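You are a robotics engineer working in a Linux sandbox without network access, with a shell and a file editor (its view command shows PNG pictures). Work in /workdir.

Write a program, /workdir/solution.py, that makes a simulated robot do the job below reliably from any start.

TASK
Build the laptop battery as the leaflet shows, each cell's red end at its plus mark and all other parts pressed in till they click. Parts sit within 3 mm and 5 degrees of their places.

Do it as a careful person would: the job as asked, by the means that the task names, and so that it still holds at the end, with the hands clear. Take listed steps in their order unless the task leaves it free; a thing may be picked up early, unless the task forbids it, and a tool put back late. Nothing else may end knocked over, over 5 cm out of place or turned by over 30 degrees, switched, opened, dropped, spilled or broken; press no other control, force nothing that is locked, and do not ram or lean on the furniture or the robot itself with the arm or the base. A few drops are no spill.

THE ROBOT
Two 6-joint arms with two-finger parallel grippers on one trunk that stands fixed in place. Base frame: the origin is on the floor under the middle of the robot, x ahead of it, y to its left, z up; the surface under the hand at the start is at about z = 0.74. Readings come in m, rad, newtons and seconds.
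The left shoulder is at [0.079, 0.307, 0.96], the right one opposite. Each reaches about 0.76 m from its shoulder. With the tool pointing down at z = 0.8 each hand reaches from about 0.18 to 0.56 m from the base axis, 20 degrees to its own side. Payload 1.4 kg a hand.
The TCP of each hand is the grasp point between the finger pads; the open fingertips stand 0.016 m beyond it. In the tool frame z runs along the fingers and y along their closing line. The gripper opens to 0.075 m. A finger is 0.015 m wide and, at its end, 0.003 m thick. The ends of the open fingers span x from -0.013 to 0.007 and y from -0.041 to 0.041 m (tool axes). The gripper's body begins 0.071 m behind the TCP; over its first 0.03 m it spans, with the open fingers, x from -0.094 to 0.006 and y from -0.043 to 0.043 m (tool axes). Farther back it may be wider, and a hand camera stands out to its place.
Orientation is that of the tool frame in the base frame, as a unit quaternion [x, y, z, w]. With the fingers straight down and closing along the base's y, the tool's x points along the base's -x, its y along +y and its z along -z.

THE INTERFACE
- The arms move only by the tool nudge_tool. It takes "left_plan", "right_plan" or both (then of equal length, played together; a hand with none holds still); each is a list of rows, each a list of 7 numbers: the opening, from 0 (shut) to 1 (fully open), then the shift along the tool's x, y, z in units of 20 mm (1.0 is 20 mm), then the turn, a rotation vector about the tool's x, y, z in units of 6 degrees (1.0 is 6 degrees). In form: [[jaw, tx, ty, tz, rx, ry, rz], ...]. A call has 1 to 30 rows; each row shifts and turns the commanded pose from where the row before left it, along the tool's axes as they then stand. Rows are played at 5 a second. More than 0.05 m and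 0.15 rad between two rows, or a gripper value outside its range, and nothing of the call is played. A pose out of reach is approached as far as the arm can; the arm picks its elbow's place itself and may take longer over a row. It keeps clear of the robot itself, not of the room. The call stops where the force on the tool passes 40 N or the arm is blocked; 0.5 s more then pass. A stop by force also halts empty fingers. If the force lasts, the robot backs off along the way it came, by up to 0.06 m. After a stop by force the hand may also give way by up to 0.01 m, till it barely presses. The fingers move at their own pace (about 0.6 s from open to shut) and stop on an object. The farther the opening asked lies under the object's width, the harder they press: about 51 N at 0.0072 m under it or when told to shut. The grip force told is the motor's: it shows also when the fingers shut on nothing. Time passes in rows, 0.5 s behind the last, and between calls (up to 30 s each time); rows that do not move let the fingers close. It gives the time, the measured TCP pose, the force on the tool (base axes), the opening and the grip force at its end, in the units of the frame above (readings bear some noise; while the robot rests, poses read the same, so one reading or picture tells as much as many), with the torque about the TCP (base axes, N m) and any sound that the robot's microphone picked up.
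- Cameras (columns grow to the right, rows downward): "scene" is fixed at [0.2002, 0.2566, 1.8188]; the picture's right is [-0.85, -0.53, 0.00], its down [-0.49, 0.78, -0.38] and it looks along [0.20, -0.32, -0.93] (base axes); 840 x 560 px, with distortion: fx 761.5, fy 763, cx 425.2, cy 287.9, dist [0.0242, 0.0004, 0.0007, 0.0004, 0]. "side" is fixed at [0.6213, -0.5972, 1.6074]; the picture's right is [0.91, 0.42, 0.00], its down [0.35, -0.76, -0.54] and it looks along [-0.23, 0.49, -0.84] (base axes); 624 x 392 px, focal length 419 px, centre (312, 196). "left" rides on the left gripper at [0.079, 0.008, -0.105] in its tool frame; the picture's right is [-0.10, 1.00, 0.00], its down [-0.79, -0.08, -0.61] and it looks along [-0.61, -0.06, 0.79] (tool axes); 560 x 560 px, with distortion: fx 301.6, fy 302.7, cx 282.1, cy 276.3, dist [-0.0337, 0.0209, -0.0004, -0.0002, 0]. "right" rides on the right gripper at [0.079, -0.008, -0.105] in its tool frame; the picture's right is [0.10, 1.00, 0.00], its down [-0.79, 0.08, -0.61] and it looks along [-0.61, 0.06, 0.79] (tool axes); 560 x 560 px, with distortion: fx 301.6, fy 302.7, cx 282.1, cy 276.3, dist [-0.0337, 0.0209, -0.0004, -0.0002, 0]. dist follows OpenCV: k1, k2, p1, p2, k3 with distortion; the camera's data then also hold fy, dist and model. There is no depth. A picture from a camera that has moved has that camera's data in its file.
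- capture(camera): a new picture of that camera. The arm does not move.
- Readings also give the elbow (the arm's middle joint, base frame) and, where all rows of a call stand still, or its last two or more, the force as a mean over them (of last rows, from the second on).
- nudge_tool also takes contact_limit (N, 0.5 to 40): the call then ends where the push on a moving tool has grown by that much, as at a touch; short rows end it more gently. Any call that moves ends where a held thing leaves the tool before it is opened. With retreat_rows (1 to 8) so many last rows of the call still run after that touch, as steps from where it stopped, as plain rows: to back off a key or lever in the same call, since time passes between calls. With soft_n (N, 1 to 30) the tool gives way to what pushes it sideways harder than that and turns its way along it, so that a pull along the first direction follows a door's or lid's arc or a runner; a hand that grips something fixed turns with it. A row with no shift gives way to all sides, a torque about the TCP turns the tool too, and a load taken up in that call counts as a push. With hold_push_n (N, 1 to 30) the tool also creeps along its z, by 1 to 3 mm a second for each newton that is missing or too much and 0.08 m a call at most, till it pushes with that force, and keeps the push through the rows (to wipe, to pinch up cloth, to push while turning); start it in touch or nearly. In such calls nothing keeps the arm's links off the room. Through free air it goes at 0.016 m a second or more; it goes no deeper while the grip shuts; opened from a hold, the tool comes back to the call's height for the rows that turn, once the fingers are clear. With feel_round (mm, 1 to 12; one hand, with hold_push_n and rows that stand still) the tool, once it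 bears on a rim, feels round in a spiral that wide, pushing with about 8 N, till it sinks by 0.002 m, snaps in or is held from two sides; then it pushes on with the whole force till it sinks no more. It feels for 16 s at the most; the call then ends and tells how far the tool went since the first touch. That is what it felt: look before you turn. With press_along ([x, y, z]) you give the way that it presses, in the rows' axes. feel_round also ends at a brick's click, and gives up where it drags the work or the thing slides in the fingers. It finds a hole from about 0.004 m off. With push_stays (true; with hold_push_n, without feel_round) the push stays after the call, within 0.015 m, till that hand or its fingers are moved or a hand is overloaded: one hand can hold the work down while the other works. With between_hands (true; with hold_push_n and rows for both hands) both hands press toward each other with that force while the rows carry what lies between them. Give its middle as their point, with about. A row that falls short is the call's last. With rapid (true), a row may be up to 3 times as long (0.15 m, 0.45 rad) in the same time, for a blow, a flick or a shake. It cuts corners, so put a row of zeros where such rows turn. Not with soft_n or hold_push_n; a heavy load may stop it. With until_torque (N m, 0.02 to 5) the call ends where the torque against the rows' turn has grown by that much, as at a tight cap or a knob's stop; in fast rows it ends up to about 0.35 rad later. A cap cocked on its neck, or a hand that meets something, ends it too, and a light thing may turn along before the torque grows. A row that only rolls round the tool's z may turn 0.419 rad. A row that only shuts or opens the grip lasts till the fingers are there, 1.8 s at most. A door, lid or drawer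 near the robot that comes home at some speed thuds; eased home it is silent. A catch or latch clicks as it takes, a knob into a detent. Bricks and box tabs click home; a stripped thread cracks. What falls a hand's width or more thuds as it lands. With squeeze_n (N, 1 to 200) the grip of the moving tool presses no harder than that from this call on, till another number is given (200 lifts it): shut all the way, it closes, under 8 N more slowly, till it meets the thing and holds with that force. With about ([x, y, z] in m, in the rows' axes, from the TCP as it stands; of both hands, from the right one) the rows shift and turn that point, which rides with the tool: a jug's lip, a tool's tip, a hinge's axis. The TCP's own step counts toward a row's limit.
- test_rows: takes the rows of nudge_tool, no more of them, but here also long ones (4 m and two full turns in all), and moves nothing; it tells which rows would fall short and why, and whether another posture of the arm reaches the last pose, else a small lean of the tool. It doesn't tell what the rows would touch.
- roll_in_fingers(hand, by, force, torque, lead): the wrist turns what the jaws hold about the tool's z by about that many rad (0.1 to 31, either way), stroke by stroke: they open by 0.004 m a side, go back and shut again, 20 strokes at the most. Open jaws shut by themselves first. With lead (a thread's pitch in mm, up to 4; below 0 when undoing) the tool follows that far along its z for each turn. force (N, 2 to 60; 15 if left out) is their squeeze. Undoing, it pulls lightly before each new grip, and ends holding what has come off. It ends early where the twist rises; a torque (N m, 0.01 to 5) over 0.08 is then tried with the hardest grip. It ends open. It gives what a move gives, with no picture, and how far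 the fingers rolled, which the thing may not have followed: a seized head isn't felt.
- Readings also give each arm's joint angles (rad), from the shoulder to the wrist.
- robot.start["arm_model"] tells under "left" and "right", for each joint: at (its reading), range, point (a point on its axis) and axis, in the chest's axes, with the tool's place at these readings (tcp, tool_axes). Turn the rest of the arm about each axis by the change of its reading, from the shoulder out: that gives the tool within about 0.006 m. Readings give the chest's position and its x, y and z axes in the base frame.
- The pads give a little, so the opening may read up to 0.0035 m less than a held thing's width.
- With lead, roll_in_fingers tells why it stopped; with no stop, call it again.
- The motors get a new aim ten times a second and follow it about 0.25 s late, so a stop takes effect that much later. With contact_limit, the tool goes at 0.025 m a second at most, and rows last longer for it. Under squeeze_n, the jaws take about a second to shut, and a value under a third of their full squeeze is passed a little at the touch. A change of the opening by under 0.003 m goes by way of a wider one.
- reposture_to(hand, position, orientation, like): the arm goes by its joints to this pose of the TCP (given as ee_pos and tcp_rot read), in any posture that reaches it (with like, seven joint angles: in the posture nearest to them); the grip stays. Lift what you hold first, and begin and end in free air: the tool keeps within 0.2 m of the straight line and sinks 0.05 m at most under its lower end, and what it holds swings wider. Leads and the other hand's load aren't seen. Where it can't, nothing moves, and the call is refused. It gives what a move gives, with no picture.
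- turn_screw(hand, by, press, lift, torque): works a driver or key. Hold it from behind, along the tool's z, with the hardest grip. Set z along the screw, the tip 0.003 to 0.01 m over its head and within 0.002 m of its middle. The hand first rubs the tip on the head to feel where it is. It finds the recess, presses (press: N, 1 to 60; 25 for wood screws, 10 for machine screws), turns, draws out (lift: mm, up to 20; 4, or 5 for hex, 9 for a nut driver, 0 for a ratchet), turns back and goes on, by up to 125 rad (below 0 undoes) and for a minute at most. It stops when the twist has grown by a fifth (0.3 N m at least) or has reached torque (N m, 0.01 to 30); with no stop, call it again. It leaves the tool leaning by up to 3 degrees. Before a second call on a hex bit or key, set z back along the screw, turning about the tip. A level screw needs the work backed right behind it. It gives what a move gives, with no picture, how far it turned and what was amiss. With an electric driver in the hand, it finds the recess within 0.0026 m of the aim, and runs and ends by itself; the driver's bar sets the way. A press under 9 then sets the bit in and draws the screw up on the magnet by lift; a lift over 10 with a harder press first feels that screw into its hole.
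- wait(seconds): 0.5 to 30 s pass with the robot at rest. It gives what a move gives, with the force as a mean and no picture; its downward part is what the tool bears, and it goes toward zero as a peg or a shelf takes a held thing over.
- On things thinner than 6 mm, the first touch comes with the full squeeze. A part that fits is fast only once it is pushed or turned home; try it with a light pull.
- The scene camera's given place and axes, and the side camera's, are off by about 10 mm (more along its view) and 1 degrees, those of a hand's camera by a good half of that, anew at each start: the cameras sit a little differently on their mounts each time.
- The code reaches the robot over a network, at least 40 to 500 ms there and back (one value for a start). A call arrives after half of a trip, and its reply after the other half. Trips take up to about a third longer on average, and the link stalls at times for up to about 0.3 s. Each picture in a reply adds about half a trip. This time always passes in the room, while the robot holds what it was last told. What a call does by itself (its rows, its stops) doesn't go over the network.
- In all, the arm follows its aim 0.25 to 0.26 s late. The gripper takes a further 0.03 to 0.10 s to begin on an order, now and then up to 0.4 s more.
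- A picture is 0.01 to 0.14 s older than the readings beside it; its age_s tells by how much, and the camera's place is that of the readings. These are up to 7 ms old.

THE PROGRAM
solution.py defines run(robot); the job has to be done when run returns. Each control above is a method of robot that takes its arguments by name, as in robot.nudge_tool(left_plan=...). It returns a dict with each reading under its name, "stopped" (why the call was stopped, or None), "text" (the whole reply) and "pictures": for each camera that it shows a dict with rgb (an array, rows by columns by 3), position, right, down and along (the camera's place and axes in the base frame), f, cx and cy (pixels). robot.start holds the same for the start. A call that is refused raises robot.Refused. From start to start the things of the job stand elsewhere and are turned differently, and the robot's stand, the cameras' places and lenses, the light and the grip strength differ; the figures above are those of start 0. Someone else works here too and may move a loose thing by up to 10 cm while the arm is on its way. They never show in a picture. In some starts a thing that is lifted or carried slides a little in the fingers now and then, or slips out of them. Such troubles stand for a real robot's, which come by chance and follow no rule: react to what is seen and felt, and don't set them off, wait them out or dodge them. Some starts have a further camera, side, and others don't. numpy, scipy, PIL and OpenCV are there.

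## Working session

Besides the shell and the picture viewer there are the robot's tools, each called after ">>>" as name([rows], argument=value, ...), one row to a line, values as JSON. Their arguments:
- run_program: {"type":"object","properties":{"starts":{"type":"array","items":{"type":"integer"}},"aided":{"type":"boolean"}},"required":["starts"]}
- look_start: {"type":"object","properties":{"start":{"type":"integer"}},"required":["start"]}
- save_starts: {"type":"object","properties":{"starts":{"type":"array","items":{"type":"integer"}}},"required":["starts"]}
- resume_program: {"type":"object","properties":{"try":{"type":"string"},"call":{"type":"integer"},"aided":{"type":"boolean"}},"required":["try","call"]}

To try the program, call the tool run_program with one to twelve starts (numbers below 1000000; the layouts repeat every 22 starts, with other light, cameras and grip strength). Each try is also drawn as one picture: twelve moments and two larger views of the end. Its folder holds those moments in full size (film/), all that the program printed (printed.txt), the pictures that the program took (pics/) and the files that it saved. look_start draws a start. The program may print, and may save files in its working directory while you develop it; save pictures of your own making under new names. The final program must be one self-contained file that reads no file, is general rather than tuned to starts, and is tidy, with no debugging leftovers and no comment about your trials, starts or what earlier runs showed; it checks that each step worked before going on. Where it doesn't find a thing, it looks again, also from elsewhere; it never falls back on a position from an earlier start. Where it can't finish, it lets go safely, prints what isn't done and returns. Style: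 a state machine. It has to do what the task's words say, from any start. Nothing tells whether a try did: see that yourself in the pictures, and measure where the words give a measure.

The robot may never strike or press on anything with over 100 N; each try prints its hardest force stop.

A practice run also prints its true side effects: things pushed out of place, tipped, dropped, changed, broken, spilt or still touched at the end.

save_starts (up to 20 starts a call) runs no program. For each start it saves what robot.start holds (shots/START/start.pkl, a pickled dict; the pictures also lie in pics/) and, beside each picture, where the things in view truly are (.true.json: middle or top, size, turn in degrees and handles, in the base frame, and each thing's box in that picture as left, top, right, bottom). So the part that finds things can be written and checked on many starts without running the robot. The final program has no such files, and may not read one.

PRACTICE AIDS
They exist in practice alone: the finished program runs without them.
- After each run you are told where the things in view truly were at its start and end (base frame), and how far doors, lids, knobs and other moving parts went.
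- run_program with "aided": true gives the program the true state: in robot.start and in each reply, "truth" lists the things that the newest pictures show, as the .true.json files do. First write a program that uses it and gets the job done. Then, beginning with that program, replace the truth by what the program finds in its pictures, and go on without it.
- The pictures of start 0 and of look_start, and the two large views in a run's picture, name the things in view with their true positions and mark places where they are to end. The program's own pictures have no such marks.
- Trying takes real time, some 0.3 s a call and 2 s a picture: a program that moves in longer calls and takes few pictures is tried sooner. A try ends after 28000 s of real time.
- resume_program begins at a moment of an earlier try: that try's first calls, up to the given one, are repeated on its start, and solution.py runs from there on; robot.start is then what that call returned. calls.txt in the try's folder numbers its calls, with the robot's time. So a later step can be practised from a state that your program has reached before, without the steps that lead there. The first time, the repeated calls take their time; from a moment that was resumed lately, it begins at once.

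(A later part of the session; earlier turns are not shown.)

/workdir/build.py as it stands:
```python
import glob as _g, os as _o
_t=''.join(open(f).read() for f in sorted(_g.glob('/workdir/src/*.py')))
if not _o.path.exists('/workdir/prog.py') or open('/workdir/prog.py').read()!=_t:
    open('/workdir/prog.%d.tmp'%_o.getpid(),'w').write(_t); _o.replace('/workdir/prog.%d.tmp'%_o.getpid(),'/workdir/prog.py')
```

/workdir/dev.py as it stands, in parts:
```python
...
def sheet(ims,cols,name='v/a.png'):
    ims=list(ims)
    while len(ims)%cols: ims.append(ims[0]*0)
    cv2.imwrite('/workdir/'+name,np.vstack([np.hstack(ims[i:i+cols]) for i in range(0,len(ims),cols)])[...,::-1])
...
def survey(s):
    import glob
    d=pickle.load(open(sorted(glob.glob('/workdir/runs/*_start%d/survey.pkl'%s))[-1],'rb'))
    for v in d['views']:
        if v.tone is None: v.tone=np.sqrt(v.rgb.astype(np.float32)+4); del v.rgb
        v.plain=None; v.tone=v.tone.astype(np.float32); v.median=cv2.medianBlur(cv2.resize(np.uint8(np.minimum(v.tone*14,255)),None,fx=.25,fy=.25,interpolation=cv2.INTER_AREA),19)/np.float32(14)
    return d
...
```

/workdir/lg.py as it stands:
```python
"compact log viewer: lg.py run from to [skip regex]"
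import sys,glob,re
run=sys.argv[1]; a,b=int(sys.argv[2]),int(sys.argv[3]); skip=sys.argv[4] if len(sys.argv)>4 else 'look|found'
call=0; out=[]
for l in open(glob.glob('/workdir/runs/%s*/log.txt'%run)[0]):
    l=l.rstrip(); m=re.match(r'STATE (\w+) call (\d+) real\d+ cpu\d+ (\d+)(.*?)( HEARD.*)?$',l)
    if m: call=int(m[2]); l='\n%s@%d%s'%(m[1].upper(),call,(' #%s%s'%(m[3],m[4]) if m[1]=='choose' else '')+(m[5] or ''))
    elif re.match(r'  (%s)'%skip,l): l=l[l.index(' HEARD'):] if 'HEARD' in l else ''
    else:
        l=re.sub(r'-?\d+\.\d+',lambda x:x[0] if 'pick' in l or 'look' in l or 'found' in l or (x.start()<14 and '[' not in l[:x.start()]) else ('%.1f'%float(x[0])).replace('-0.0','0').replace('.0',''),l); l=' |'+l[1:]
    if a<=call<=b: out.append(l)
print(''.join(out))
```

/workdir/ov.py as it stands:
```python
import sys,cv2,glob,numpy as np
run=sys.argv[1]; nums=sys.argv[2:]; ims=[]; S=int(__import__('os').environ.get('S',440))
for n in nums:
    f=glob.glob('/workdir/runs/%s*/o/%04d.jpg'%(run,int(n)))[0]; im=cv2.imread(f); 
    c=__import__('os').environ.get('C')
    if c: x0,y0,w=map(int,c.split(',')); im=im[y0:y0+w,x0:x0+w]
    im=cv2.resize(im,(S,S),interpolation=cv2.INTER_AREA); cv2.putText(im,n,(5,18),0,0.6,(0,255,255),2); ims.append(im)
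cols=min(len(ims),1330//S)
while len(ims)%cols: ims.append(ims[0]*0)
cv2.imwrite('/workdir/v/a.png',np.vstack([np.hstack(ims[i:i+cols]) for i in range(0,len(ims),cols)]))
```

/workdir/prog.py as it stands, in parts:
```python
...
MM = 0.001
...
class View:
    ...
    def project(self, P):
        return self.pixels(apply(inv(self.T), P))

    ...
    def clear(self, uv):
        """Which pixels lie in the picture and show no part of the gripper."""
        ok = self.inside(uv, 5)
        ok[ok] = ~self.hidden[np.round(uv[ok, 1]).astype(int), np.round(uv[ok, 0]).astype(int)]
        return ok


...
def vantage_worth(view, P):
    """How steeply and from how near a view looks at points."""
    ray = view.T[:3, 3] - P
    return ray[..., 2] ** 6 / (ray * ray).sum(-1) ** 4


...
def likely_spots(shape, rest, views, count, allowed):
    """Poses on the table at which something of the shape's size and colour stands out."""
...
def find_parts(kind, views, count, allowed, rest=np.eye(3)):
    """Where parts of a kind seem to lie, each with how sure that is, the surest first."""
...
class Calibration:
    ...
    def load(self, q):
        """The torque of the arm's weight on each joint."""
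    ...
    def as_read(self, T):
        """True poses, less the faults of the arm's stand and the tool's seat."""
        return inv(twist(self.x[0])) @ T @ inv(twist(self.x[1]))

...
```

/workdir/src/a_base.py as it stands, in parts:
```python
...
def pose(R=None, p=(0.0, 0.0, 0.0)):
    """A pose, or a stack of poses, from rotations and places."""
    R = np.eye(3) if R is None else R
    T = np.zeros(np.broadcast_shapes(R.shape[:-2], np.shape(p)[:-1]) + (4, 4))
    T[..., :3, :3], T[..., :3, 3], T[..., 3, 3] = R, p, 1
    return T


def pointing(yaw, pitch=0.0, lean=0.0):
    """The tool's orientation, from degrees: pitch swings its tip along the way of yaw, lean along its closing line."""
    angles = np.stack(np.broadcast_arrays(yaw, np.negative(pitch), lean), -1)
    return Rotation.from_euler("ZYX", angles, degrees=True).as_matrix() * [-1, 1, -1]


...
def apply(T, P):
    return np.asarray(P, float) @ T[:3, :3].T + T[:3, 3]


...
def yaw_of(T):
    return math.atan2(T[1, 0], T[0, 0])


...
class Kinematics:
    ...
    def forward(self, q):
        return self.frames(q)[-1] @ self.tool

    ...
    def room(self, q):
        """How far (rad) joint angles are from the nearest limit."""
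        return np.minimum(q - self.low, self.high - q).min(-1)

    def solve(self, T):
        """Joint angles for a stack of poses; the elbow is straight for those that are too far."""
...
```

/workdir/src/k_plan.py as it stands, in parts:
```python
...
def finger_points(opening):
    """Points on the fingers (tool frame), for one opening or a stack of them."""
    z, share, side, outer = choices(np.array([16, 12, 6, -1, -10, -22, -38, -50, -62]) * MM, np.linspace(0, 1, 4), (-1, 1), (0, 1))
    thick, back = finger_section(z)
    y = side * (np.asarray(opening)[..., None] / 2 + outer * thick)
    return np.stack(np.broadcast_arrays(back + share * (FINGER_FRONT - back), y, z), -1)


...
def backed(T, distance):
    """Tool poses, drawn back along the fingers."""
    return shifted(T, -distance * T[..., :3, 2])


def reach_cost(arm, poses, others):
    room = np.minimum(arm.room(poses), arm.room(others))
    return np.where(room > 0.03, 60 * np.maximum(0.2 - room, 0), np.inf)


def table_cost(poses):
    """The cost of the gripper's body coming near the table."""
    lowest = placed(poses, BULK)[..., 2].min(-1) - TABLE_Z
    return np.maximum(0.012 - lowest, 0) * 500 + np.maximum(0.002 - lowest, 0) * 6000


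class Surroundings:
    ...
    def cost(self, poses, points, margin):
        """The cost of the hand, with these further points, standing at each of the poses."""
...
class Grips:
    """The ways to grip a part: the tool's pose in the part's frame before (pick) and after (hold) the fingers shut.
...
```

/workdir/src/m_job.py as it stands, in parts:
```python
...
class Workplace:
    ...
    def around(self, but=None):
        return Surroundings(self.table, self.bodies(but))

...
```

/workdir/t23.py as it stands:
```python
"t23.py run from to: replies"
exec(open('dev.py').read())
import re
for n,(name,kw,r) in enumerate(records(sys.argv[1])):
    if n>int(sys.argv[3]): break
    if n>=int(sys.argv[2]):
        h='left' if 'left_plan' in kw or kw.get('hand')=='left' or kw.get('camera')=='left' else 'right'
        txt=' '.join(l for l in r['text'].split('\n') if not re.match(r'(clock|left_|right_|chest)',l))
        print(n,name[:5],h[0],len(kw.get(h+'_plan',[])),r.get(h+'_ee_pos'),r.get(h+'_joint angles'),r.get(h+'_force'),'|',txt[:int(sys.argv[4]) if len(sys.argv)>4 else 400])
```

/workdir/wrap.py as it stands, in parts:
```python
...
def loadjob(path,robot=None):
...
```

View /workdir/v/a.png

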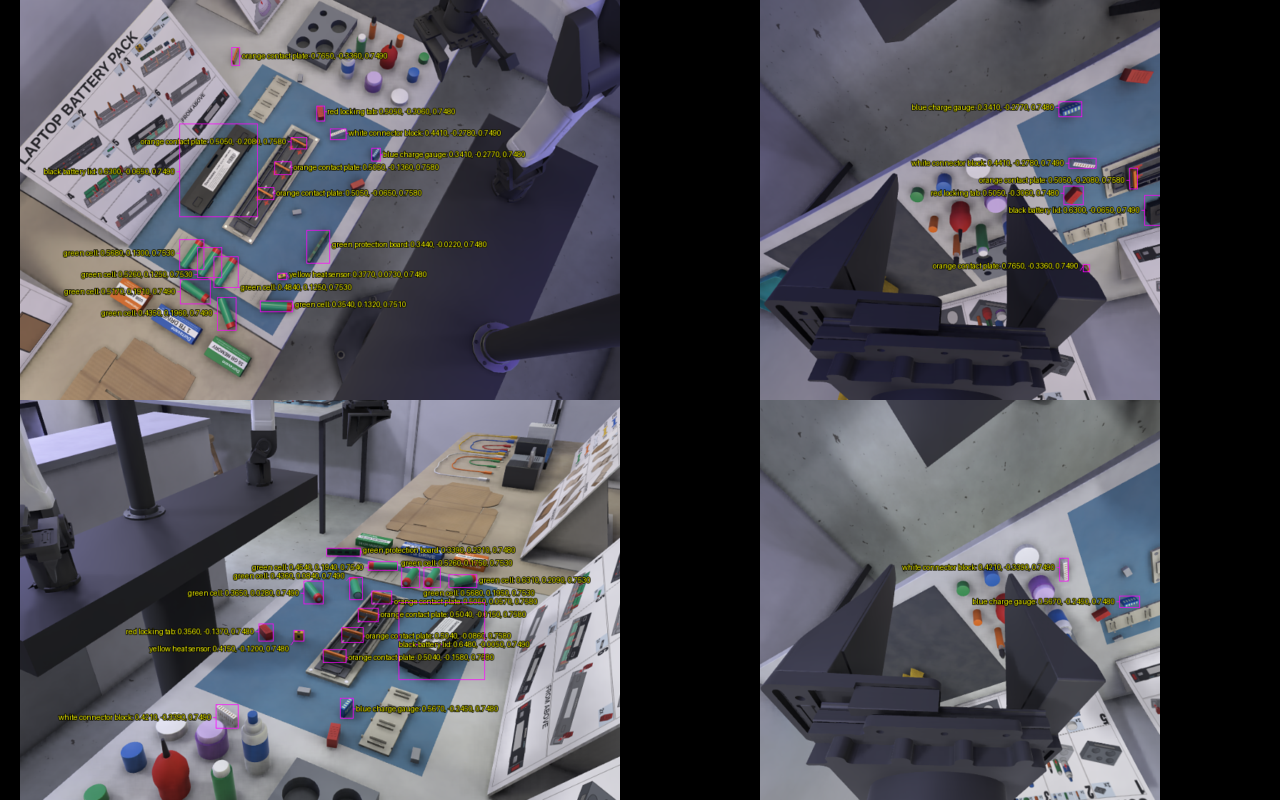

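```bash
cd /workdir; export OMP_NUM_THREADS=1; rm -f /tmp/off*.pkl; cat > t26.py <<'E'
"t26.py run call kindprefix: cost breakdown of the picks"
exec(open('wrap.py').read())
job=loadjob(glob.glob('runs/%s*/j/%04d_*'%(sys.argv[1],int(sys.argv[2])))[0])
for part in job.loose:
    if not part.kind.name.startswith(sys.argv[3]): continue
    print(part.pose[:3,3],np.degrees(yaw_of(part.pose)),part.doubtful,part.askew); g=Grips(part.kind,part.pose); poses=part.pose@g.pick; ar=job.around(part)
    for arm in job.arms:
        r0=arm.room(poses); r1=arm.room(backed(poses,0.05)); rc=reach_cost(arm,poses,backed(poses,0.05)); k=np.nonzero(np.isfinite(rc))[0]
        print(' ',arm.hand,'reachable',len(k),'best room',np.minimum(r0,r1).max().round(3))
        if not len(k): continue
        k=k[np.argsort((g.cost+rc)[k])[:1500]]; risk=ar.cost(poses[k],finger_points(g.opening[k]),4*MM); tc=table_cost(poses[k])
        for i in np.argsort((g.cost+rc)[k]+risk)[:3]:
            T=poses[k[i]]; print('    grip %.0f reach %.0f risk %.0f (table %.0f) tilt %.0f toolyaw %.0f width %.0f'%(g.cost[k[i]],rc[k[i]],risk[i],tc[i],np.degrees(np.arccos(-T[2,2]))*np.sign(T[2,0]),np.degrees(np.arctan2(T[1,1],T[0,1]))-90,g.width[k[i]]*1e3))
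E
python t26.py 035_start7 184 cont; python t26.py 035_start13 179 cont; cat > t27.py <<'E'
"t27.py start x y: survey views of a place"
exec(open('dev.py').read())
d=survey(int(sys.argv[1])); P=np.array([float(sys.argv[2]),float(sys.argv[3]),0.748]); ims=[]
for v in sorted(d['views'],key=lambda v:-vantage_worth(v,P)*v.clear(v.project(P)))[:8]:
    u,w=v.project(P); im=(255*np.clip((v.tone.astype(np.float32)**2-4)/255.,0,1)**0.7).astype(np.uint8); im=cv2.getRectSubPix(im,(110,110),(float(u),float(w))); ims.append(cv2.resize(im,None,fx=3,fy=3,interpolation=cv2.INTER_CUBIC)); print(round(vantage_worth(v,P),2),end=' ')
sheet(ims,4)
E
python t27.py 11 0.335 0.245
```

```text
[ 0.7494 -0.3565  0.749 ] 104.83207182258249 False False
  left reachable 0 best room -0.19
  right reachable 0 best room -0.18
[ 0.7597 -0.1959  0.749 ] 111.54510494989316 False False
  left reachable 0 best room -0.195
  right reachable 18 best room 0.398
    grip 30 reach 0 risk 78 (table 26) tilt -54 toolyaw 22 width 40
    grip 36 reach 0 risk 73 (table 28) tilt -54 toolyaw 12 width 40
    grip 32 reach 0 risk 78 (table 26) tilt -54 toolyaw 27 width 40Traceback (most recent call last):
  File "/workdir/t27.py", line 4, in <module>
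    for v in sorted(d['views'],key=lambda v:-vantage_worth(v,P)*v.clear(v.project(P)))[:8]:
             ~~~~~~^^^^^^^^^^^^^^^^^^^^^^^^^^^^^^^^^^^^^^^^^^^^^^^^^^^^^^^^^^^^^^^^^^^
  File "/workdir/t27.py", line 4, in <lambda>
    for v in sorted(d['views'],key=lambda v:-vantage_worth(v,P)*v.clear(v.project(P)))[:8]:
                                                                ~~~~~~~^^^^^^^^^^^^^^
  File "/workdir/prog.py", line 254, in clear
    ok[ok] = ~self.hidden[np.round(uv[ok, 1]).astype(int), np.round(uv[ok, 0]).astype(int)]
    ~~^^^^
TypeError: 'numpy.bool' object does not support item assignment
```

View /workdir/v/a.png

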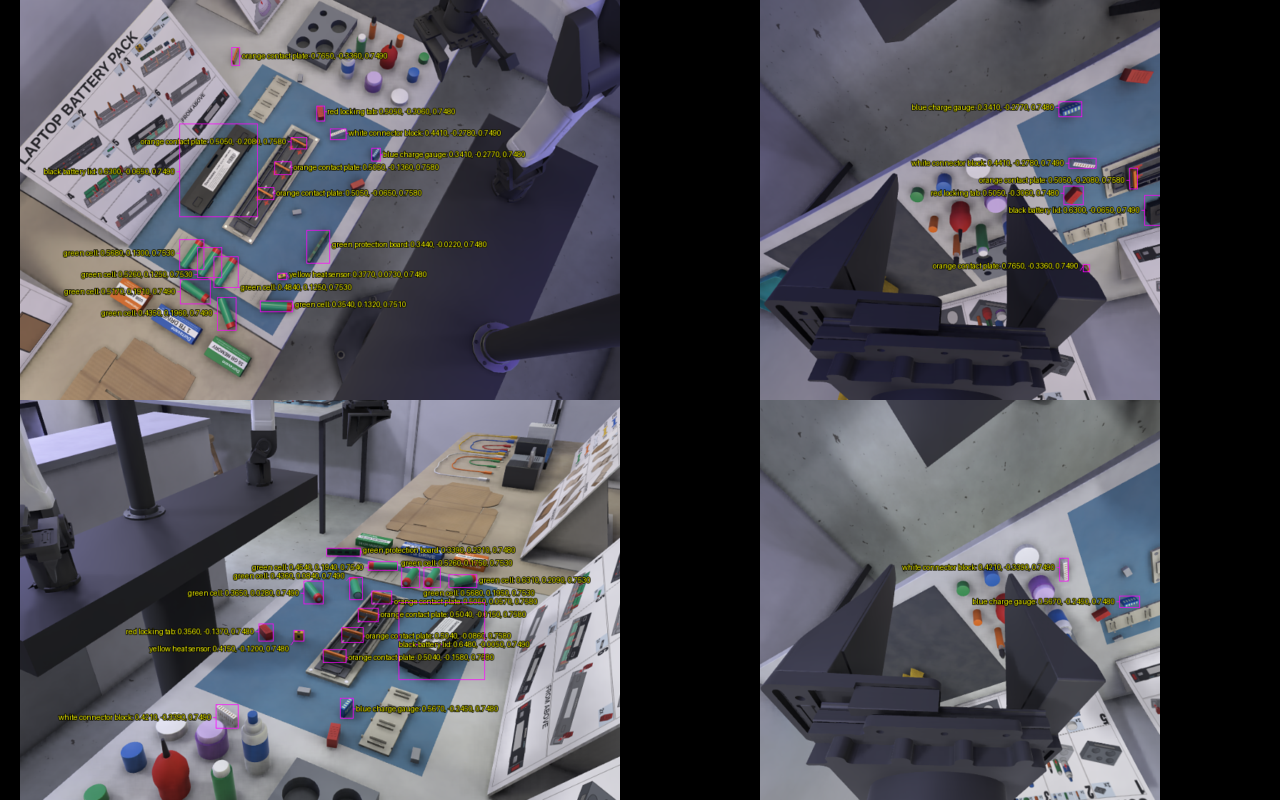

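```bash
cd /workdir; export OMP_NUM_THREADS=1; python lg.py 035_start13 179 230 | cut -c1-420; python t23.py 035_start13 185 189 200; python - <<'E'
import json,glob,numpy as np
for s in range(22):
    seen={}
    for f in glob.glob('/workdir/shots/%d/pics/*.true.json'%s)+glob.glob('/workdir/shots/%d/*.true.json'%s):
        d=json.load(open(f)); d=d if isinstance(d,list) else d.get('things',d.get('truth'))
        for t in d: seen[tuple(t['centre'])]=t
    out=[]
    for c,t in seen.items():
        r,b=min((np.hypot(c[0]-0.06,c[1]-y),y) for y in (0.3,-0.3))
        if r>0.6: out.append('%s r%.3f yaw%.0f'%(t['name'].split()[-1],r,(t['yaw']-np.degrees(np.arctan2(c[1]-b,c[0]-0.06))+90)%180-90))
    print(s,len(seen),out)
E
sed -i 's/v.clear(v.project(P)))/v.clear(v.project(P[None]))[0])/' t27.py; python t27.py 11 0.335 0.245
```

```text
TICK_OFF@179
CHOOSE@179 #3 contact plate | pick right 138 STAGED [0.760 -0.196 0.749] yaw 112 tilt 54 toolyaw 22 open 52.0 w 40.0 along -0
APPROACH@179 | locate 0.579 [0.8 -2 -1.6 3.1 -0.1 0] | share 1
GRIP@183 | locate 0.607 [0.5 -1.2 -0.8 2.5 -0.4 1.4] | share 0.988 | JOLT Jolt('the fingers do not get round the part')
RECOVER@190
CHOOSE@191 #3 contact plate | pick right 161 STAGED [0.761 -0.195 0.749] yaw 112 tilt 54 toolyaw 22 open 52.0 w 40.0 along -0
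APPROACH@191 | locate 0.585 [-0.7 -1.1 -0.3 2.9 -0.2 0] | share 0.984
GRIP@195 | locate 0.637 [1.2 0.4 -0.2 2.5 -0.6 1.5] | share 0.992 | JOLT Jolt('the fingers do not get round the part')
RECOVER@201
CHOOSE@202 #3 contact plate | pick right 184 STAGED [0.762 -0.195 0.749] yaw 113 tilt 54 toolyaw 28 open 54.3 w 40.0 along 0
APPROACH@202 | locate 0.574 [-0.3 0.9 -0.6 2.7 -0.3 0.4] | share 0.985
GRIP@206 | locate 0.593 [0.6 -0.1 -0.3 1.9 -0.2 -0.4] | share 0.974 | JOLT Jolt('the fingers do not get round the part')
RECOVER@212
CHOOSE@213 #3 contact plate | pick right 199 STAGED [0.762 -0.195 0.749] yaw 112 tilt 54 toolyaw 13 open 54.3 w 40.0 along 0
APPROACH@213 | locate 0.535 [-0.2 -0.5 -0.2 3 0.2 -2.7] | share 1
GRIP@217 | locate 0.61 [0.3 0.3 0.2 3 0.3 -1.8] | share 0.992 | gripped 0.0389 [-3.8 -0.4 -0.3 0.4 -0.6 -0.2] | hold 0.46 [2.4 0.5 0 0 0 0] [12, 11]
SET_DOWN@227 | hold 0.613 [2.1 -0.5 0 0.1 0 -0.1] [12, 11] | lowered [-0.8 -0.8 -0.2 -0.3 -0.1 -0.2] F [-1.1 -3.1 1.3] | opened
185 captu r 0 None None None | taken
186 nudge r 2 [0.7171, -0.2119, 0.7744] [0.108, 1.201, 0.0, 1.031, -0.023, 1.419, -0.188] [-1.5, -0.3, 1.1] | right joints allow a turn about the tool's z of: [2.269, -1.745]
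187 nudge r 2 [0.7158, -0.2124, 0.7738] [0.106, 1.201, 0.0, 1.026, -0.007, 1.419, -0.188] [-1.9, -1.0, 1.0] | right joints allow a turn about the tool's z of: [2.269, -1.745]
188 nudge r 11 [0.7348, -0.2099, 0.7687] [0.112, 1.337, 0.0, 0.756, 0.147, 1.433, -0.183] [-6.0, -1.5, 6.2] | right joints allow a turn about the tool's z of: [2.269, -1.92]
189 nudge r 2 [0.7346, -0.2097, 0.7684] [0.11, 1.337, 0.0, 0.757, 0.145, 1.431, -0.185] [-6.6, -1.5, 7.7] | right joints allow a turn about the tool's z of: [2.269, -1.745]
0 16 ['cell r0.632 yaw-81']
1 16 []
2 16 []
3 16 []
4 16 ['cell r0.623 yaw60', 'lid r0.612 yaw64']
5 16 ['cell r0.640 yaw9', 'plate r0.645 yaw-11', 'gauge r0.655 yaw-22', 'lid r0.637 yaw63']
6 16 []
7 16 ['plate r0.706 yaw18', 'lid r0.617 yaw68']
8 16 []
9 16 []
10 16 []
11 16 ['plate r0.675 yaw-57', 'lid r0.658 yaw53']
12 16 []
13 16 ['plate r0.693 yaw10', 'lid r0.622 yaw-63']
14 16 ['plate r0.601 yaw4']
15 16 []
16 16 ['cell r0.606 yaw-66', 'cell r0.638 yaw89', 'plate r0.659 yaw-47', 'lid r0.617 yaw68']
17 16 []
18 16 []
19 16 []
20 16 ['plate r0.614 yaw-41']
21 16 []
12.05 3.67 0.13 0.09 0.06 0.05 0.01 0.01 
```

View /workdir/v/a.png

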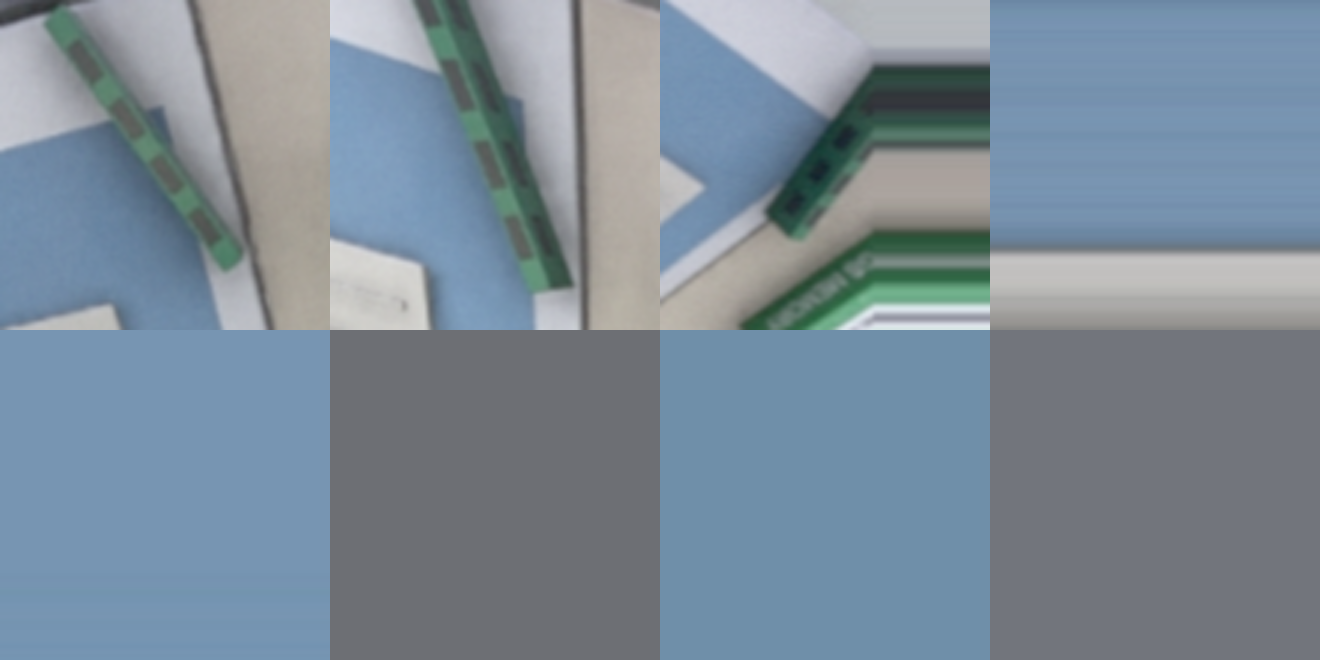

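```bash
cd /workdir; export OMP_NUM_THREADS=1; cat > t28.py <<'E'
exec(open('wrap.py').read())
job=loadjob(glob.glob('runs/035_start11/j/0243_*')[0]); t=job.table; views=survey(11)['views']
for v in views: v.tone=v.tone.astype(np.float32)
P=np.array([0.335,0.245,0.748]); print([ (n,t.at(getattr(t,n),P)) for n in ('beyond','bulky','heights','racks','mat','clutter')])
for T in likely_spots(BOARD.shape,np.eye(3),views,7,lambda p:np.ones(p.shape[:-1],bool)): print(T[:2,3],np.degrees(yaw_of(T)),t.at(t.beyond,T[:3,3]),t.at(t.bulky,T[:3,3]),t.at(t.heights,T[:3,3]))
print([(round(s,2),T[:2,3]) for s,T in find_parts(BOARD,views,1,lambda p:np.ones(p.shape[:-1],bool))])
im=np.dstack([t.beyond*120+t.mat*60,t.bulky*200,np.clip(t.heights*3000,0,255)]).astype(np.uint8)[::-1,::-1]
sheet([cv2.resize(im,None,fx=3,fy=3,interpolation=cv2.INTER_NEAREST)],1)
k=job.arms[1].kin; print(k.straight,k.low,abs(k.links),k.shoulder,k.base)
for s in (7,13):
    job=loadjob(glob.glob('runs/035_start%d/j/0%d_*'%(s,184 if s==7 else 179))[0]); A=job.arms[1]; print(A.calibration.x[:3]*1e3)
    part=[p for p in job.loose if p.kind is PLATE][0]
    for pitch in (45,48,51,54,57,60):
        R=pointing(np.degrees(yaw_of(part.pose))-90-10,pitch); T=pose(R,part.pose[:3,3]-R@[0.001,0,0.013]); q=k.solve(A.calibration.as_read(T)); print(s,pitch,q.round(2),A.room(T).round(2),'cam',(apply(T,BULK)[:,2].min()-TABLE_Z).round(4),'short',gap(k.forward(q),A.calibration.as_read(T))[0].round(4))
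E
python t28.py
```

```text
[('beyond', np.False_), ('bulky', np.True_), ('heights', np.float64(0.03999999910593033)), ('racks', np.False_), ('mat', np.True_), ('clutter', np.True_)]
[0.372 0.312] 0.0 False True 0.14000000059604645
[0.37  0.344] 0.0 False True 0.15000000596046448
[0.328 0.242] 27.238335435056747 False True 0.03999999910593033
[0.454 0.216] 27.238335435056747 False False 0.0
[0.434 0.104] 118.03278688524591 False False 0.0
[0.364 0.044] 145.27112232030265 False False 0.0
[0.518 0.202] 99.87389659520807 False True 0.0
[(np.float64(0.62), array([0.3289, 0.2424])), (np.float64(0.4), array([0.3694, 0.3053])), (np.float64(0.2), array([0.3724, 0.3464])), (np.float64(0.14), array([0.4406, 0.0995])), (np.float64(0.08), array([0.4561, 0.2252])), (np.float64(0.07), array([0.5282, 0.2016]))]
0.24029883885993386 [-2.5831 -1.5359  0.4303 -1.5359  0.0349 -2.0595] [0.264  0.2523 0.074 ] (0.019984978872785063+0.9599j) [ 0.06  -0.3    0.919]
[[ -3.5162 -13.7094   3.1871  -5.2114 -22.9007 -27.884 ]
 [ -1.1794   0.029    1.3762   2.7834  -8.1548  -0.6974]
 [  7.5923  38.4849  -9.6586 -69.5578 -23.2026 -12.6017]]
7 45 [-0.06  1.6   0.24  0.55  1.45 -0.12] -0.18 cam 0.0189 short 0.0427
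7 48 [-0.06  1.62  0.24  0.49  1.44 -0.11] -0.18 cam 0.0115 short 0.0321
7 51 [-0.06  1.63  0.24  0.42  1.43 -0.11] -0.18 cam 0.0041 short 0.022
7 54 [-0.07  1.65  0.24  0.35  1.42 -0.1 ] -0.18 cam -0.0033 short 0.0125
7 57 [-0.07  1.67  0.24  0.27  1.42 -0.1 ] -0.18 cam -0.011 short 0.0037
7 60 [-0.07  1.57  0.5   0.07  1.41 -0.09] 0.07 cam -0.0197 short 0.0
[[ 14.9009 -37.7527  -3.2492  -2.5604 -11.3673  59.5399]
 [ -0.943   -0.3069  -0.2876   0.5499  -7.3994   3.0115]
 [ -8.2038   9.6367  -2.5552  -8.1047 -42.4744  50.2889]]
13 45 [ 0.14  1.58  0.24  0.56  1.56 -0.  ] -0.19 cam 0.0189 short 0.009
13 48 [ 0.14  1.51  0.41  0.4   1.56 -0.  ] -0.04 cam 0.0115 short 0.0
13 51 [ 0.14  1.4   0.67  0.2   1.56 -0.  ] 0.24 cam 0.0041 short 0.0
13 54 [ 0.14  1.35  0.82  0.05  1.56 -0.  ] 0.39 cam -0.0033 short 0.0
13 57 [ 0.14  1.31  0.93 -0.08  1.56 -0.  ] 0.5 cam -0.011 short 0.0
13 60 [ 0.14  1.29  1.02 -0.2   1.56 -0.  ] 0.59 cam -0.0197 short 0.0
```

View /workdir/v/a.png

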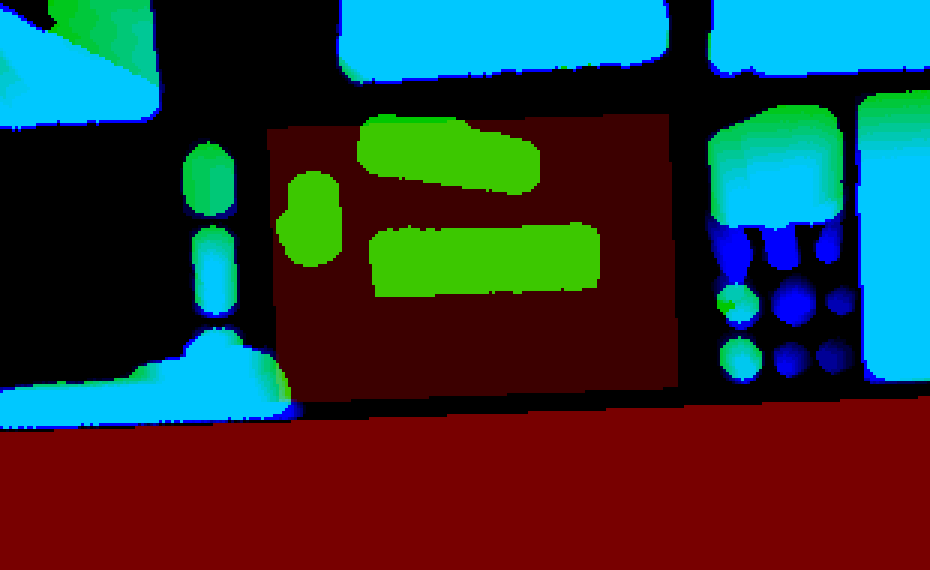

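```bash
cd /workdir; export OMP_NUM_THREADS=1; python lg.py 035_start8 554 760 'look|found|share' | cut -c1-330
```

```text
TICK_OFF@554
CHOOSE@554 #10 cell | pick left 0 direct [0.469 0.218 0.752] yaw -89 tilt 0 toolyaw -89 open 30.0 w 18.0 along 0
APPROACH@554 | locate 0.552 [0.7 -0.6 -3.1 0 0.2 -0.6]
GRIP@557 | locate 0.579 [0.8 -0.2 -1.9 0 0.6 -0.4] | JOLT Jolt('the fingers do not get round the part')
RECOVER@564
CHOOSE@565 #10 cell | pick left 1.98 direct [0.343 0.216 0.753] yaw -89 tilt 0 toolyaw -89 open 30.0 w 18.0 along 0
APPROACH@565 | locate 0.524 [-0.2 0.1 -2.9 0 0.1 0.1]
GRIP@567 | locate 0.668 [1.7 -0.2 -3.2 0 -0.4 -0.2] | JOLT Jolt('the fingers do not get round the part')
RECOVER@574
CHOOSE@575 #10 cell | pick right 16.5 direct [0.343 0.217 0.753] yaw -89 tilt 30 toolyaw -269 open 30.0 w 18.0 along 0
APPROACH@575 | locate 0.639 [-3.4 0.1 -2.8 0 -0.7 0]
GRIP@579 | locate 0.506 [-2.7 0.1 -1.6 0 -0.9 -0.3] | gripped 0.0166 [-0.1 -0.3 0.4 0.2 0.1 0] | hold 0.8 [-1.6 0.2 0 0 0 -0.4] [111, 114]
CARRY@586 | hold 0.683 [0.1 0.1 0 0 0 -0.1] [99, 99]
INSERT@590 | hold 0.8 [0.1 -0.1 0 0 0 0] [100, 100] | settled [-0.1 0.1 18.5 0.1 0 -0.1] F [1 2 -1.4]
RELEASE@594 | opened
CHECK@597 | inspect 0.446 [-3.2 -0.3 -1.2 0 1.2 0.4] | tap 4 [-1.7 1 -0.9] | tap 8 [-1.5 0.3 -1.2] | tapped | inspect 0.465 [-3 -0.3 -1.5 0 1.1 0.4]
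TICK_OFF@606
CHOOSE@606 #11 cell | pick left 0 direct [0.428 0.218 0.752] yaw -89 tilt 0 toolyaw -89 open 30.0 w 18.0 along 0
APPROACH@606 | locate 0.522 [-0.1 -0.9 -2.1 0 0.5 -0.4]
GRIP@610 | locate 0.455 [1 0.1 -1.6 0 0.8 -0.3] | JOLT Jolt('the fingers do not get round the part')
RECOVER@617
CHOOSE@618 #11 cell | pick left 17.8 direct [0.469 0.219 0.752] yaw -89 tilt 0 toolyaw -89 open 30.0 w 18.0 along -0
APPROACH@618 | locate 0.516 [1.3 -0.2 -3 0 0.2 0.1]
GRIP@620 | locate 0.488 [0.4 -0.3 -1.6 0 0.6 -0.5] | JOLT Jolt('the fingers do not get round the part')
RECOVER@627
CHOOSE@628 #11 cell | pick left 30 STAGED [0.469 0.219 0.752] yaw -89 tilt 0 toolyaw -269 open 30.0 w 18.0 along -0
APPROACH@628 | locate 0.729 [-1.6 0.1 -2.9 0 -1.7 0.1]
GRIP@631 | locate 0.692 [-1.5 0.1 -2.3 0 -1.7 0.1] | JOLT Jolt('the fingers do not get round the part')
RECOVER@638
CHOOSE@639 #11 cell | pick left 31.3 direct [0.629 0.280 0.749] yaw -10 tilt 30 toolyaw -10 open 30.0 w 18.0 along -21
APPROACH@639 | locate 0.623 [4.1 -0.7 -2.9 0 0.7 -0.5]
GRIP@643 | locate 0.537 [4.9 0.3 -2.5 0 0.5 0] | gripped 0.0166 [-2.4 -2.9 -1.9 0.9 -0.1 0] | hold 0.694 [0.3 -1.1 0 0 0 -0.6] [14, 21]
CARRY@654 | hold 0.591 [0.6 -0.4 0 0 0 -0.1] [15, 15]
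INSERT@658 | hold 0.5 [0 0.4 0 0 0 -0.3] [12, 11] | settled [0.7 2.2 27.2 0.8 -0.3 -0.4] F [-1 0.6 0.1]
RELEASE@664 | opened HEARD pop, pop
CHECK@667 | inspect 0.498 [3.3 -0.7 -3.1 0 0 -0.1] | tap 4 [-2.1 3.6 0.5] | tap 8 [-2.7 3.6 -0.2] | tapped | inspect 0.533 [3 -0.5 -2.4 0 0 -0.1]
TICK_OFF@680
CHOOSE@680 #12 cell
MEND@680 | again contact plate -35.5 | tap 6 [2 -0.4 -0.5] HEARD snap | tapped | again contact plate 35.5 | tap 6 [2.4 0 -0.3] HEARD snap | tapped
CHOOSE@700 #12 cell | pick left 2.56e-07 direct [0.469 0.220 0.752] yaw -89 tilt 0 toolyaw -89 open 30.0 w 18.0 along 0
APPROACH@700 | locate 0.533 [1.4 -0.3 -2.6 0 0.2 0]
GRIP@702 | locate 0.508 [0.8 -0.4 -2 0 0.5 -0.4] | JOLT Jolt('the fingers do not get round the part')
RECOVER@709
CHOOSE@710 #12 cell | pick left 11.8 direct [0.427 0.218 0.752] yaw -89 tilt 6 toolyaw -269 open 30.0 w 18.0 along 0
APPROACH@710 | locate 0.756 [-1.9 0.1 -3.4 0 -1.2 0.1]
GRIP@713 | locate 0.726 [-1.1 0.2 -2.9 0 -1.3 -0.1] | JOLT Jolt('the fingers do not get round the part')
RECOVER@720
CHOOSE@721 #12 cell | pick left 17.8 direct [0.427 0.219 0.752] yaw -89 tilt 0 toolyaw -89 open 30.0 w 18.0 along 0
APPROACH@721 | locate 0.498 [2 -0.2 -2.4 0 0.5 -0.1]
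GRIP@724 | locate 0.47 [1.3 -0.3 -2.1 0 0.3 -0.2] | JOLT Jolt('the fingers do not get round the part')
RECOVER@731
CHOOSE@732 #12 cell | pick left 29.1 direct [0.469 0.219 0.752] yaw -89 tilt 12 toolyaw -269 open 30.0 w 18.0 along 0
APPROACH@732 | locate 0.86 [-1.1 0.1 -3.1 0 -2 0.2]
GRIP@735 | locate 0.756 [-0.8 0.1 -2.9 0 -1.3 0] | JOLT Jolt('the fingers do not get round the part')
RECOVER@742
CHOOSE@743 #12 cell | pick left 30.4 direct [0.469 0.220 0.752] yaw -89 tilt 24 toolyaw -89 open 30.0 w 18.0 along -0
APPROACH@743 | locate 0.702 [0.5 -0.7 -3.6 0 -0.8 0.1]
GRIP@748 | locate 0.687 [0.2 -0.2 -3.6 0 -0.9 0.1] | JOLT Jolt('the fingers do not get round the part')
RECOVER@755
CHOOSE@756 #12 cell | pick left 31.1 direct [0.468 0.219 0.752] yaw -89 tilt 24 toolyaw -79 open 34.7 w 18.0 along 0
APPROACH@756 | locate 0.822 [3.4 0.8 -2.6 0 -0.1 0]
GRIP@760 | locate 0.835 [4 0.3 -2.9 0 -0.6 -0.2] | JOLT Jolt('the fingers do not get round the part')
```

```bash
cd /workdir; export OMP_NUM_THREADS=1; python t23.py 035_start8 559 564 0 | cut -c1-150; python t23.py 035_start8 644 652 0 | cut -c1-150; python t23.py 035_start8 659 665 0| cut -c1-150;  S=440 python ov.py 035_start8 557 559 631 633 656 660
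```

```text
559 captu l 0 None None None | 
560 nudge l 2 [0.4773, 0.2165, 0.799] [0.302, 0.728, 0.0, 1.569, 0.777, 1.585, -1.306] [0.2, 0.6, 0.2] | 
561 nudge l 2 [0.4761, 0.2173, 0.798] [0.302, 0.728, 0.0, 1.574, 0.775, 1.585, -1.306] [1.5, -1.0, -0.6] | 
562 nudge l 10 [0.4776, 0.2157, 0.7795] [0.304, 0.766, 0.0, 1.59, 0.719, 1.583, -1.307] [-0.7, 1.1, 0.0] | 
563 nudge l 2 [0.4775, 0.2157, 0.7795] [0.304, 0.766, 0.0, 1.59, 0.719, 1.583, -1.307] [0.0, -0.5, 0.7] | 
564 nudge l 2 [0.4774, 0.2157, 0.7794] [0.304, 0.768, 0.0, 1.59, 0.719, 1.583, -1.307] [-0.1, 0.3, 1.3] | 
644 nudge l 7 [0.6007, 0.2833, 0.8009] [0.019, 0.846, 0.0, 1.414, 0.3, 1.484, -0.178] [-2.4, -0.2, -0.1] | 
645 captu l 0 None None None | 
646 nudge l 2 [0.6015, 0.2851, 0.7993] [0.016, 0.853, 0.0, 1.408, 0.3, 1.485, -0.178] [0.6, 0.4, 0.3] | 
647 nudge l 2 [0.601, 0.2863, 0.7948] [0.012, 0.864, 0.0, 1.403, 0.3, 1.484, -0.18] [-3.0, -0.9, 0.3] | 
648 nudge l 9 [0.6175, 0.2855, 0.7819] [0.014, 0.942, 0.0, 1.316, 0.298, 1.485, -0.176] [-2.3, -0.1, 0.4] | 
649 nudge l 2 [0.6161, 0.285, 0.7798] [0.014, 0.942, 0.0, 1.325, 0.291, 1.484, -0.178] [0.5, -0.2, 0.3] | 
650 nudge l 2 [0.6067, 0.2849, 0.7704] [0.016, 0.942, 0.0, 1.356, 0.286, 1.484, -0.176] [2.4, -0.6, -1.3] | 
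651 nudge l 2 [0.6067, 0.2853, 0.7704] [0.014, 0.941, 0.0, 1.356, 0.284, 1.484, -0.178] [1.9, 0.4, -0.6] | 
652 nudge l 2 [0.6066, 0.2849, 0.7705] [0.016, 0.941, 0.0, 1.356, 0.286, 1.484, -0.178] [1.6, 0.0, -0.2] | 
659 nudge l 7 [0.3984, 0.016, 0.8141] [0.621, 0.572, 0.0, 1.799, 0.393, 1.161, -0.922] [0.9, -0.3, 0.0] | 
660 captu l 0 None None None | 
661 nudge l 6 [0.3985, 0.0157, 0.8101] [0.621, 0.578, 0.0, 1.812, 0.368, 1.164, -0.915] [0.4, -1.1, -0.1] | 
662 nudge l 2 [0.3978, 0.0169, 0.809] [0.621, 0.578, 0.0, 1.817, 0.365, 1.164, -0.915] [0.3, 0.3, 0.3] | 
663 nudge l 2 [0.3973, 0.0169, 0.8074] [0.623, 0.581, 0.0, 1.817, 0.363, 1.168, -0.909] [0.5, -1.1, 0.3] | 
664 nudge l 2 [0.3957, 0.0168, 0.806] [0.625, 0.585, 0.0, 1.817, 0.367, 1.166, -0.908] [-1.0, 0.6, 0.1] | 
665 nudge l 2 [0.3974, 0.0182, 0.808] [0.62, 0.583, 0.0, 1.808, 0.379, 1.166, -0.915] [-1.3, 0.3, -0.9] | Traceback (most recent call last):
  File "/workdir/ov.py", line 4, in <module>
    f=glob.glob('/workdir/runs/%s*/o/%04d.jpg'%(run,int(n)))[0]; im=cv2.imread(f);
      ~~~~~~~~~~~~~~~~~~~~~~~~~~~~~~~~~~~~~~~~~~~~~~~~~~~~~~^^^
IndexError: list index out of range
```

View /workdir/v/a.png

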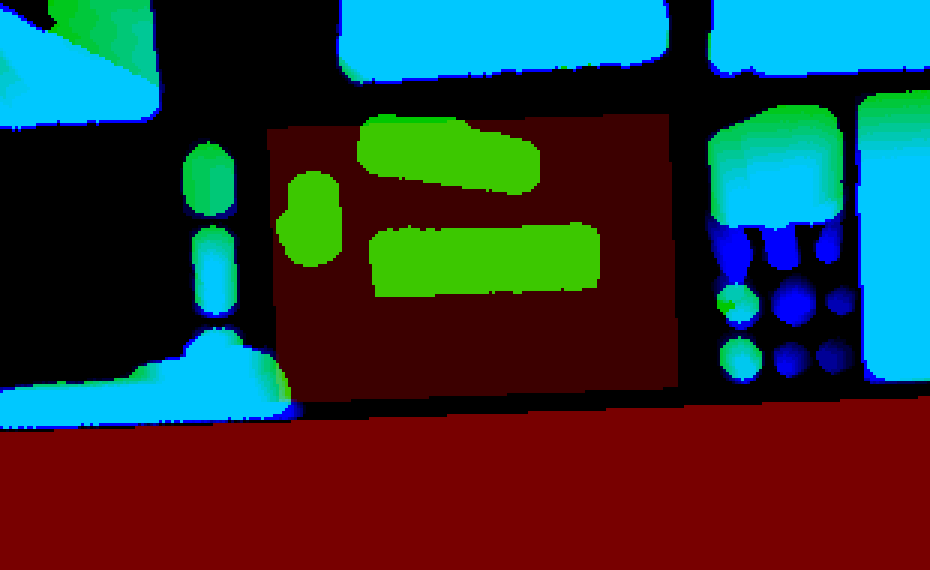

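```bash
cd /workdir; export OMP_NUM_THREADS=1; python - <<'E'
exec(open('wrap.py').read())
for r,ns in (('035_start8',(185,234,390,490,554,680)),('035_start10',(385,1000)),('035_start12',(590,))):
  for n in ns:
    fs=sorted(glob.glob('runs/%s/j/*.pkl'%r)); f=min(fs,key=lambda f:abs(int(f.split('/')[-1][:4])-n)); job=loadjob(f)
    for a in job.arms[:1 if r.endswith('8') else 2]: print(f[9:],a.hand,(a.friction.x[:24].reshape(4,6)*1e3).round(1).tolist(),(a.friction.x[24:]*1e3).round(1))
E
python lg.py 035_start8 495 525 'look|found|share' | cut -c1-330; python t23.py 035_start8 500 507 150 | cut -c1-250
```

```text
start8/j/0185_choose.pkl left [[0.1, -0.1, -0.9, -1.6, 0.4, 0.4], [0.0, -0.2, 0.1, -0.4, -0.2, 0.0], [3.8, 4.8, 5.7, 4.8, 4.5, 5.0], [0.0, 1.0, 0.5, -0.1, 0.2, 0.0]] [ 0.7  1.8 -1.6]
start8/j/0234_search.pkl left [[0.5, -1.4, -1.2, -1.8, 0.6, 0.2], [0.0, 0.1, 0.1, -0.3, -0.6, 0.0], [3.5, 5.8, 5.9, 4.8, 4.7, 5.1], [0.0, 0.9, 0.5, 0.1, 0.6, 0.0]] [ 0. -0.  0.]
start8/j/0390_choose.pkl left [[0.2, -1.0, -2.0, -0.9, 0.3, 0.2], [0.0, -0.0, 0.1, -0.3, -0.6, 0.0], [3.5, 5.5, 5.9, 4.8, 4.7, 5.2], [0.0, 0.9, 0.5, 0.2, 0.6, 0.0]] [-0.5 -2.  -1.3]
start8/j/0490_choose.pkl left [[0.4, -1.2, -2.5, -0.7, 0.5, 0.9], [0.0, -0.0, 0.1, -0.4, -0.5, 0.0], [3.2, 4.9, 5.9, 4.3, 4.6, 5.2], [0.0, 1.0, 0.3, 0.2, 0.5, 0.0]] [ 0.1  2.9 -0.2]
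start8/j/0554_choose.pkl left [[0.4, -0.0, -2.4, -0.7, 0.6, 1.0], [0.0, -0.1, 0.1, -0.4, -0.5, 0.0], [3.1, 6.0, 5.7, 4.2, 4.7, 5.3], [0.0, 0.9, 0.3, 0.2, 0.5, 0.0]] [-0.  0.  0.]
start8/j/0680_choose.pkl left [[0.3, -0.4, -1.3, -1.8, 0.6, 1.0], [0.0, -0.1, 0.2, -0.5, -0.5, 0.0], [3.1, 6.6, 6.1, 4.3, 4.7, 5.3], [0.0, 0.8, 0.3, 0.1, 0.5, 0.0]] [-0.  0.  0.]
start10/j/0385_choose.pkl left [[0.1, -0.0, -1.3, -0.4, 0.8, -0.7], [0.0, -0.0, -0.0, -1.2, -0.8, 0.0], [4.2, 4.6, 5.6, 6.6, 3.4, 6.6], [0.0, 1.1, 0.5, 0.6, 0.6, 0.0]] [-1.4  0.5 -0.6]
start10/j/0385_choose.pkl right [[0.8, -1.1, -1.2, -0.7, -0.2, 1.0], [0.0, 0.0, 0.1, -0.6, -0.5, 0.0], [3.1, 4.0, 4.9, 4.6, 4.8, 5.9], [0.0, 1.1, 0.6, 0.4, 0.2, 0.0]] [ 0.9 -0.4  0.1]
start10/j/0999_press.pkl left [[0.1, -2.5, -3.4, 2.5, 0.4, -0.3], [0.0, -0.0, 0.0, -2.2, -2.1, 0.0], [4.1, 2.6, 5.5, 5.9, 4.2, 6.5], [0.0, 1.3, 0.4, 1.1, 1.8, 0.0]] [-0.2  0.7  0.1]
start10/j/0999_press.pkl right [[1.0, -0.3, -1.4, -0.0, 0.1, 1.1], [0.0, -0.1, 0.0, -0.5, -1.5, 0.0], [3.5, 3.6, 4.9, 4.9, 4.9, 5.7], [0.0, 1.1, 0.6, 0.2, 0.9, 0.0]] [ 1.1 -0.9 -0.1]
start12/j/0590_choose.pkl left [[-0.9, 0.4, 0.6, -0.1, -0.4, -1.7], [0.0, -0.8, 0.2, -0.6, -1.5, 0.0], [4.4, 3.3, 4.7, 6.5, 3.9, 5.8], [0.0, 1.2, 0.6, -0.4, 1.0, 0.0]] [-0.5 -3.7  1.8]
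start12/j/0590_choose.pkl right [[0.5, -2.5, -2.2, 2.4, 1.5, 1.0], [0.0, 0.0, -0.1, -0.5, -0.6, 0.0], [3.4, 4.7, 5.6, 5.9, 5.2, 5.9], [0.0, 1.0, 0.5, 0.8, 0.6, 0.0]] [ 1.2 -0.7  0.4]

CHOOSE@499 #9 cell | pick right 4 direct [0.268 0.199 0.750] yaw -3 tilt 5 toolyaw -183 open 30.0 w 18.0 along 0
APPROACH@499 | locate 0.688 [-0.5 0.5 -1.5 -0.1 -6.9 -2.1]
GRIP@502 | astray 24.1 2.3 0.7 | astray 23.2 2.1 0.7 | JOLT Jolt('the arm does not get to its goal')
RECOVER@506
CHOOSE@507 #9 cell | pick left 3.3 direct [0.267 0.199 0.750] yaw -5 tilt 6 toolyaw -5 open 30.0 w 18.0 along -0
APPROACH@507 | locate 0.792 [1.5 -1.7 1.4 0 -2.9 0]
GRIP@511 | locate 0.666 [0.5 -0.2 2.4 0 -3.1 -0.4] | gripped 0.0168 [-3.8 -0.6 -0.5 0.4 -0.5 0.2] | hold 0.413 [1.8 -0.1 0 0 0 -0.2] [11, 77]
SET_DOWN@521 | hold 0.46 [0.5 -0.1 0 0 0 -0.1] [68, 7] | lowered [2.9 3.2 6.2 1 -0.8 -0.4] F [-0.1 0.3 -0.1] | opened
500 nudge r 3 [0.4044, -0.1041, 0.8132] [0.478, 0.764, 0.0, 1.442, 0.937, 1.599, 0.468] [0.4, 0.7, -1.3] | right joints allow a turn about the tool's z of: [1.571, -2.618]
501 nudge r 30 [0.2565, 0.2105, 0.8242] [1.285, 1.133, 0.0, 0.717, 1.192, 1.578, -1.813] [-1.4, -3.5, -0.5] | right joints allow a turn about the tool's z of: [0.349, -0.175]
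502 captu r 0 None None None | taken
503 nudge r 6 [0.2579, 0.2092, 0.8174] [1.281, 1.131, 0.0, 0.749, 1.164, 1.578, -1.813] [0.7, 1.7, -0.8] | right hand out of reach, approached as far as the arm can: row 1 (row 1: the arm would meet the robot's body; short by 0.01 m and 0.017 rad) ri
504 repos r 0 [0.2577, 0.2092, 0.8173] [1.281, 1.131, 0.0, 0.747, 1.166, 1.578, -1.813] [-0.3, -1.1, 0.0] | 
505 nudge r 5 [0.2585, 0.2091, 0.817] [1.279, 1.133, 0.0, 0.747, 1.164, 1.578, -1.812] [-0.1, -1.7, 0.3] | right hand out of reach, approached as far as the arm can: row 1 (row 1: the arm would meet the robot's body; short by 0.009 m and 0.017 rad) r
506 repos r 0 [0.2581, 0.2093, 0.8174] [1.281, 1.131, 0.0, 0.747, 1.164, 1.578, -1.812] [0.4, 0.5, 0.4] | 
507 nudge r 6 [0.2594, 0.2064, 0.8477] [1.276, 1.117, 0.0, 0.654, 1.274, 1.578, -1.813] [0.2, -0.5, -1.3] | right joints allow a turn about the tool's z of: [0.175, -0.175]
```

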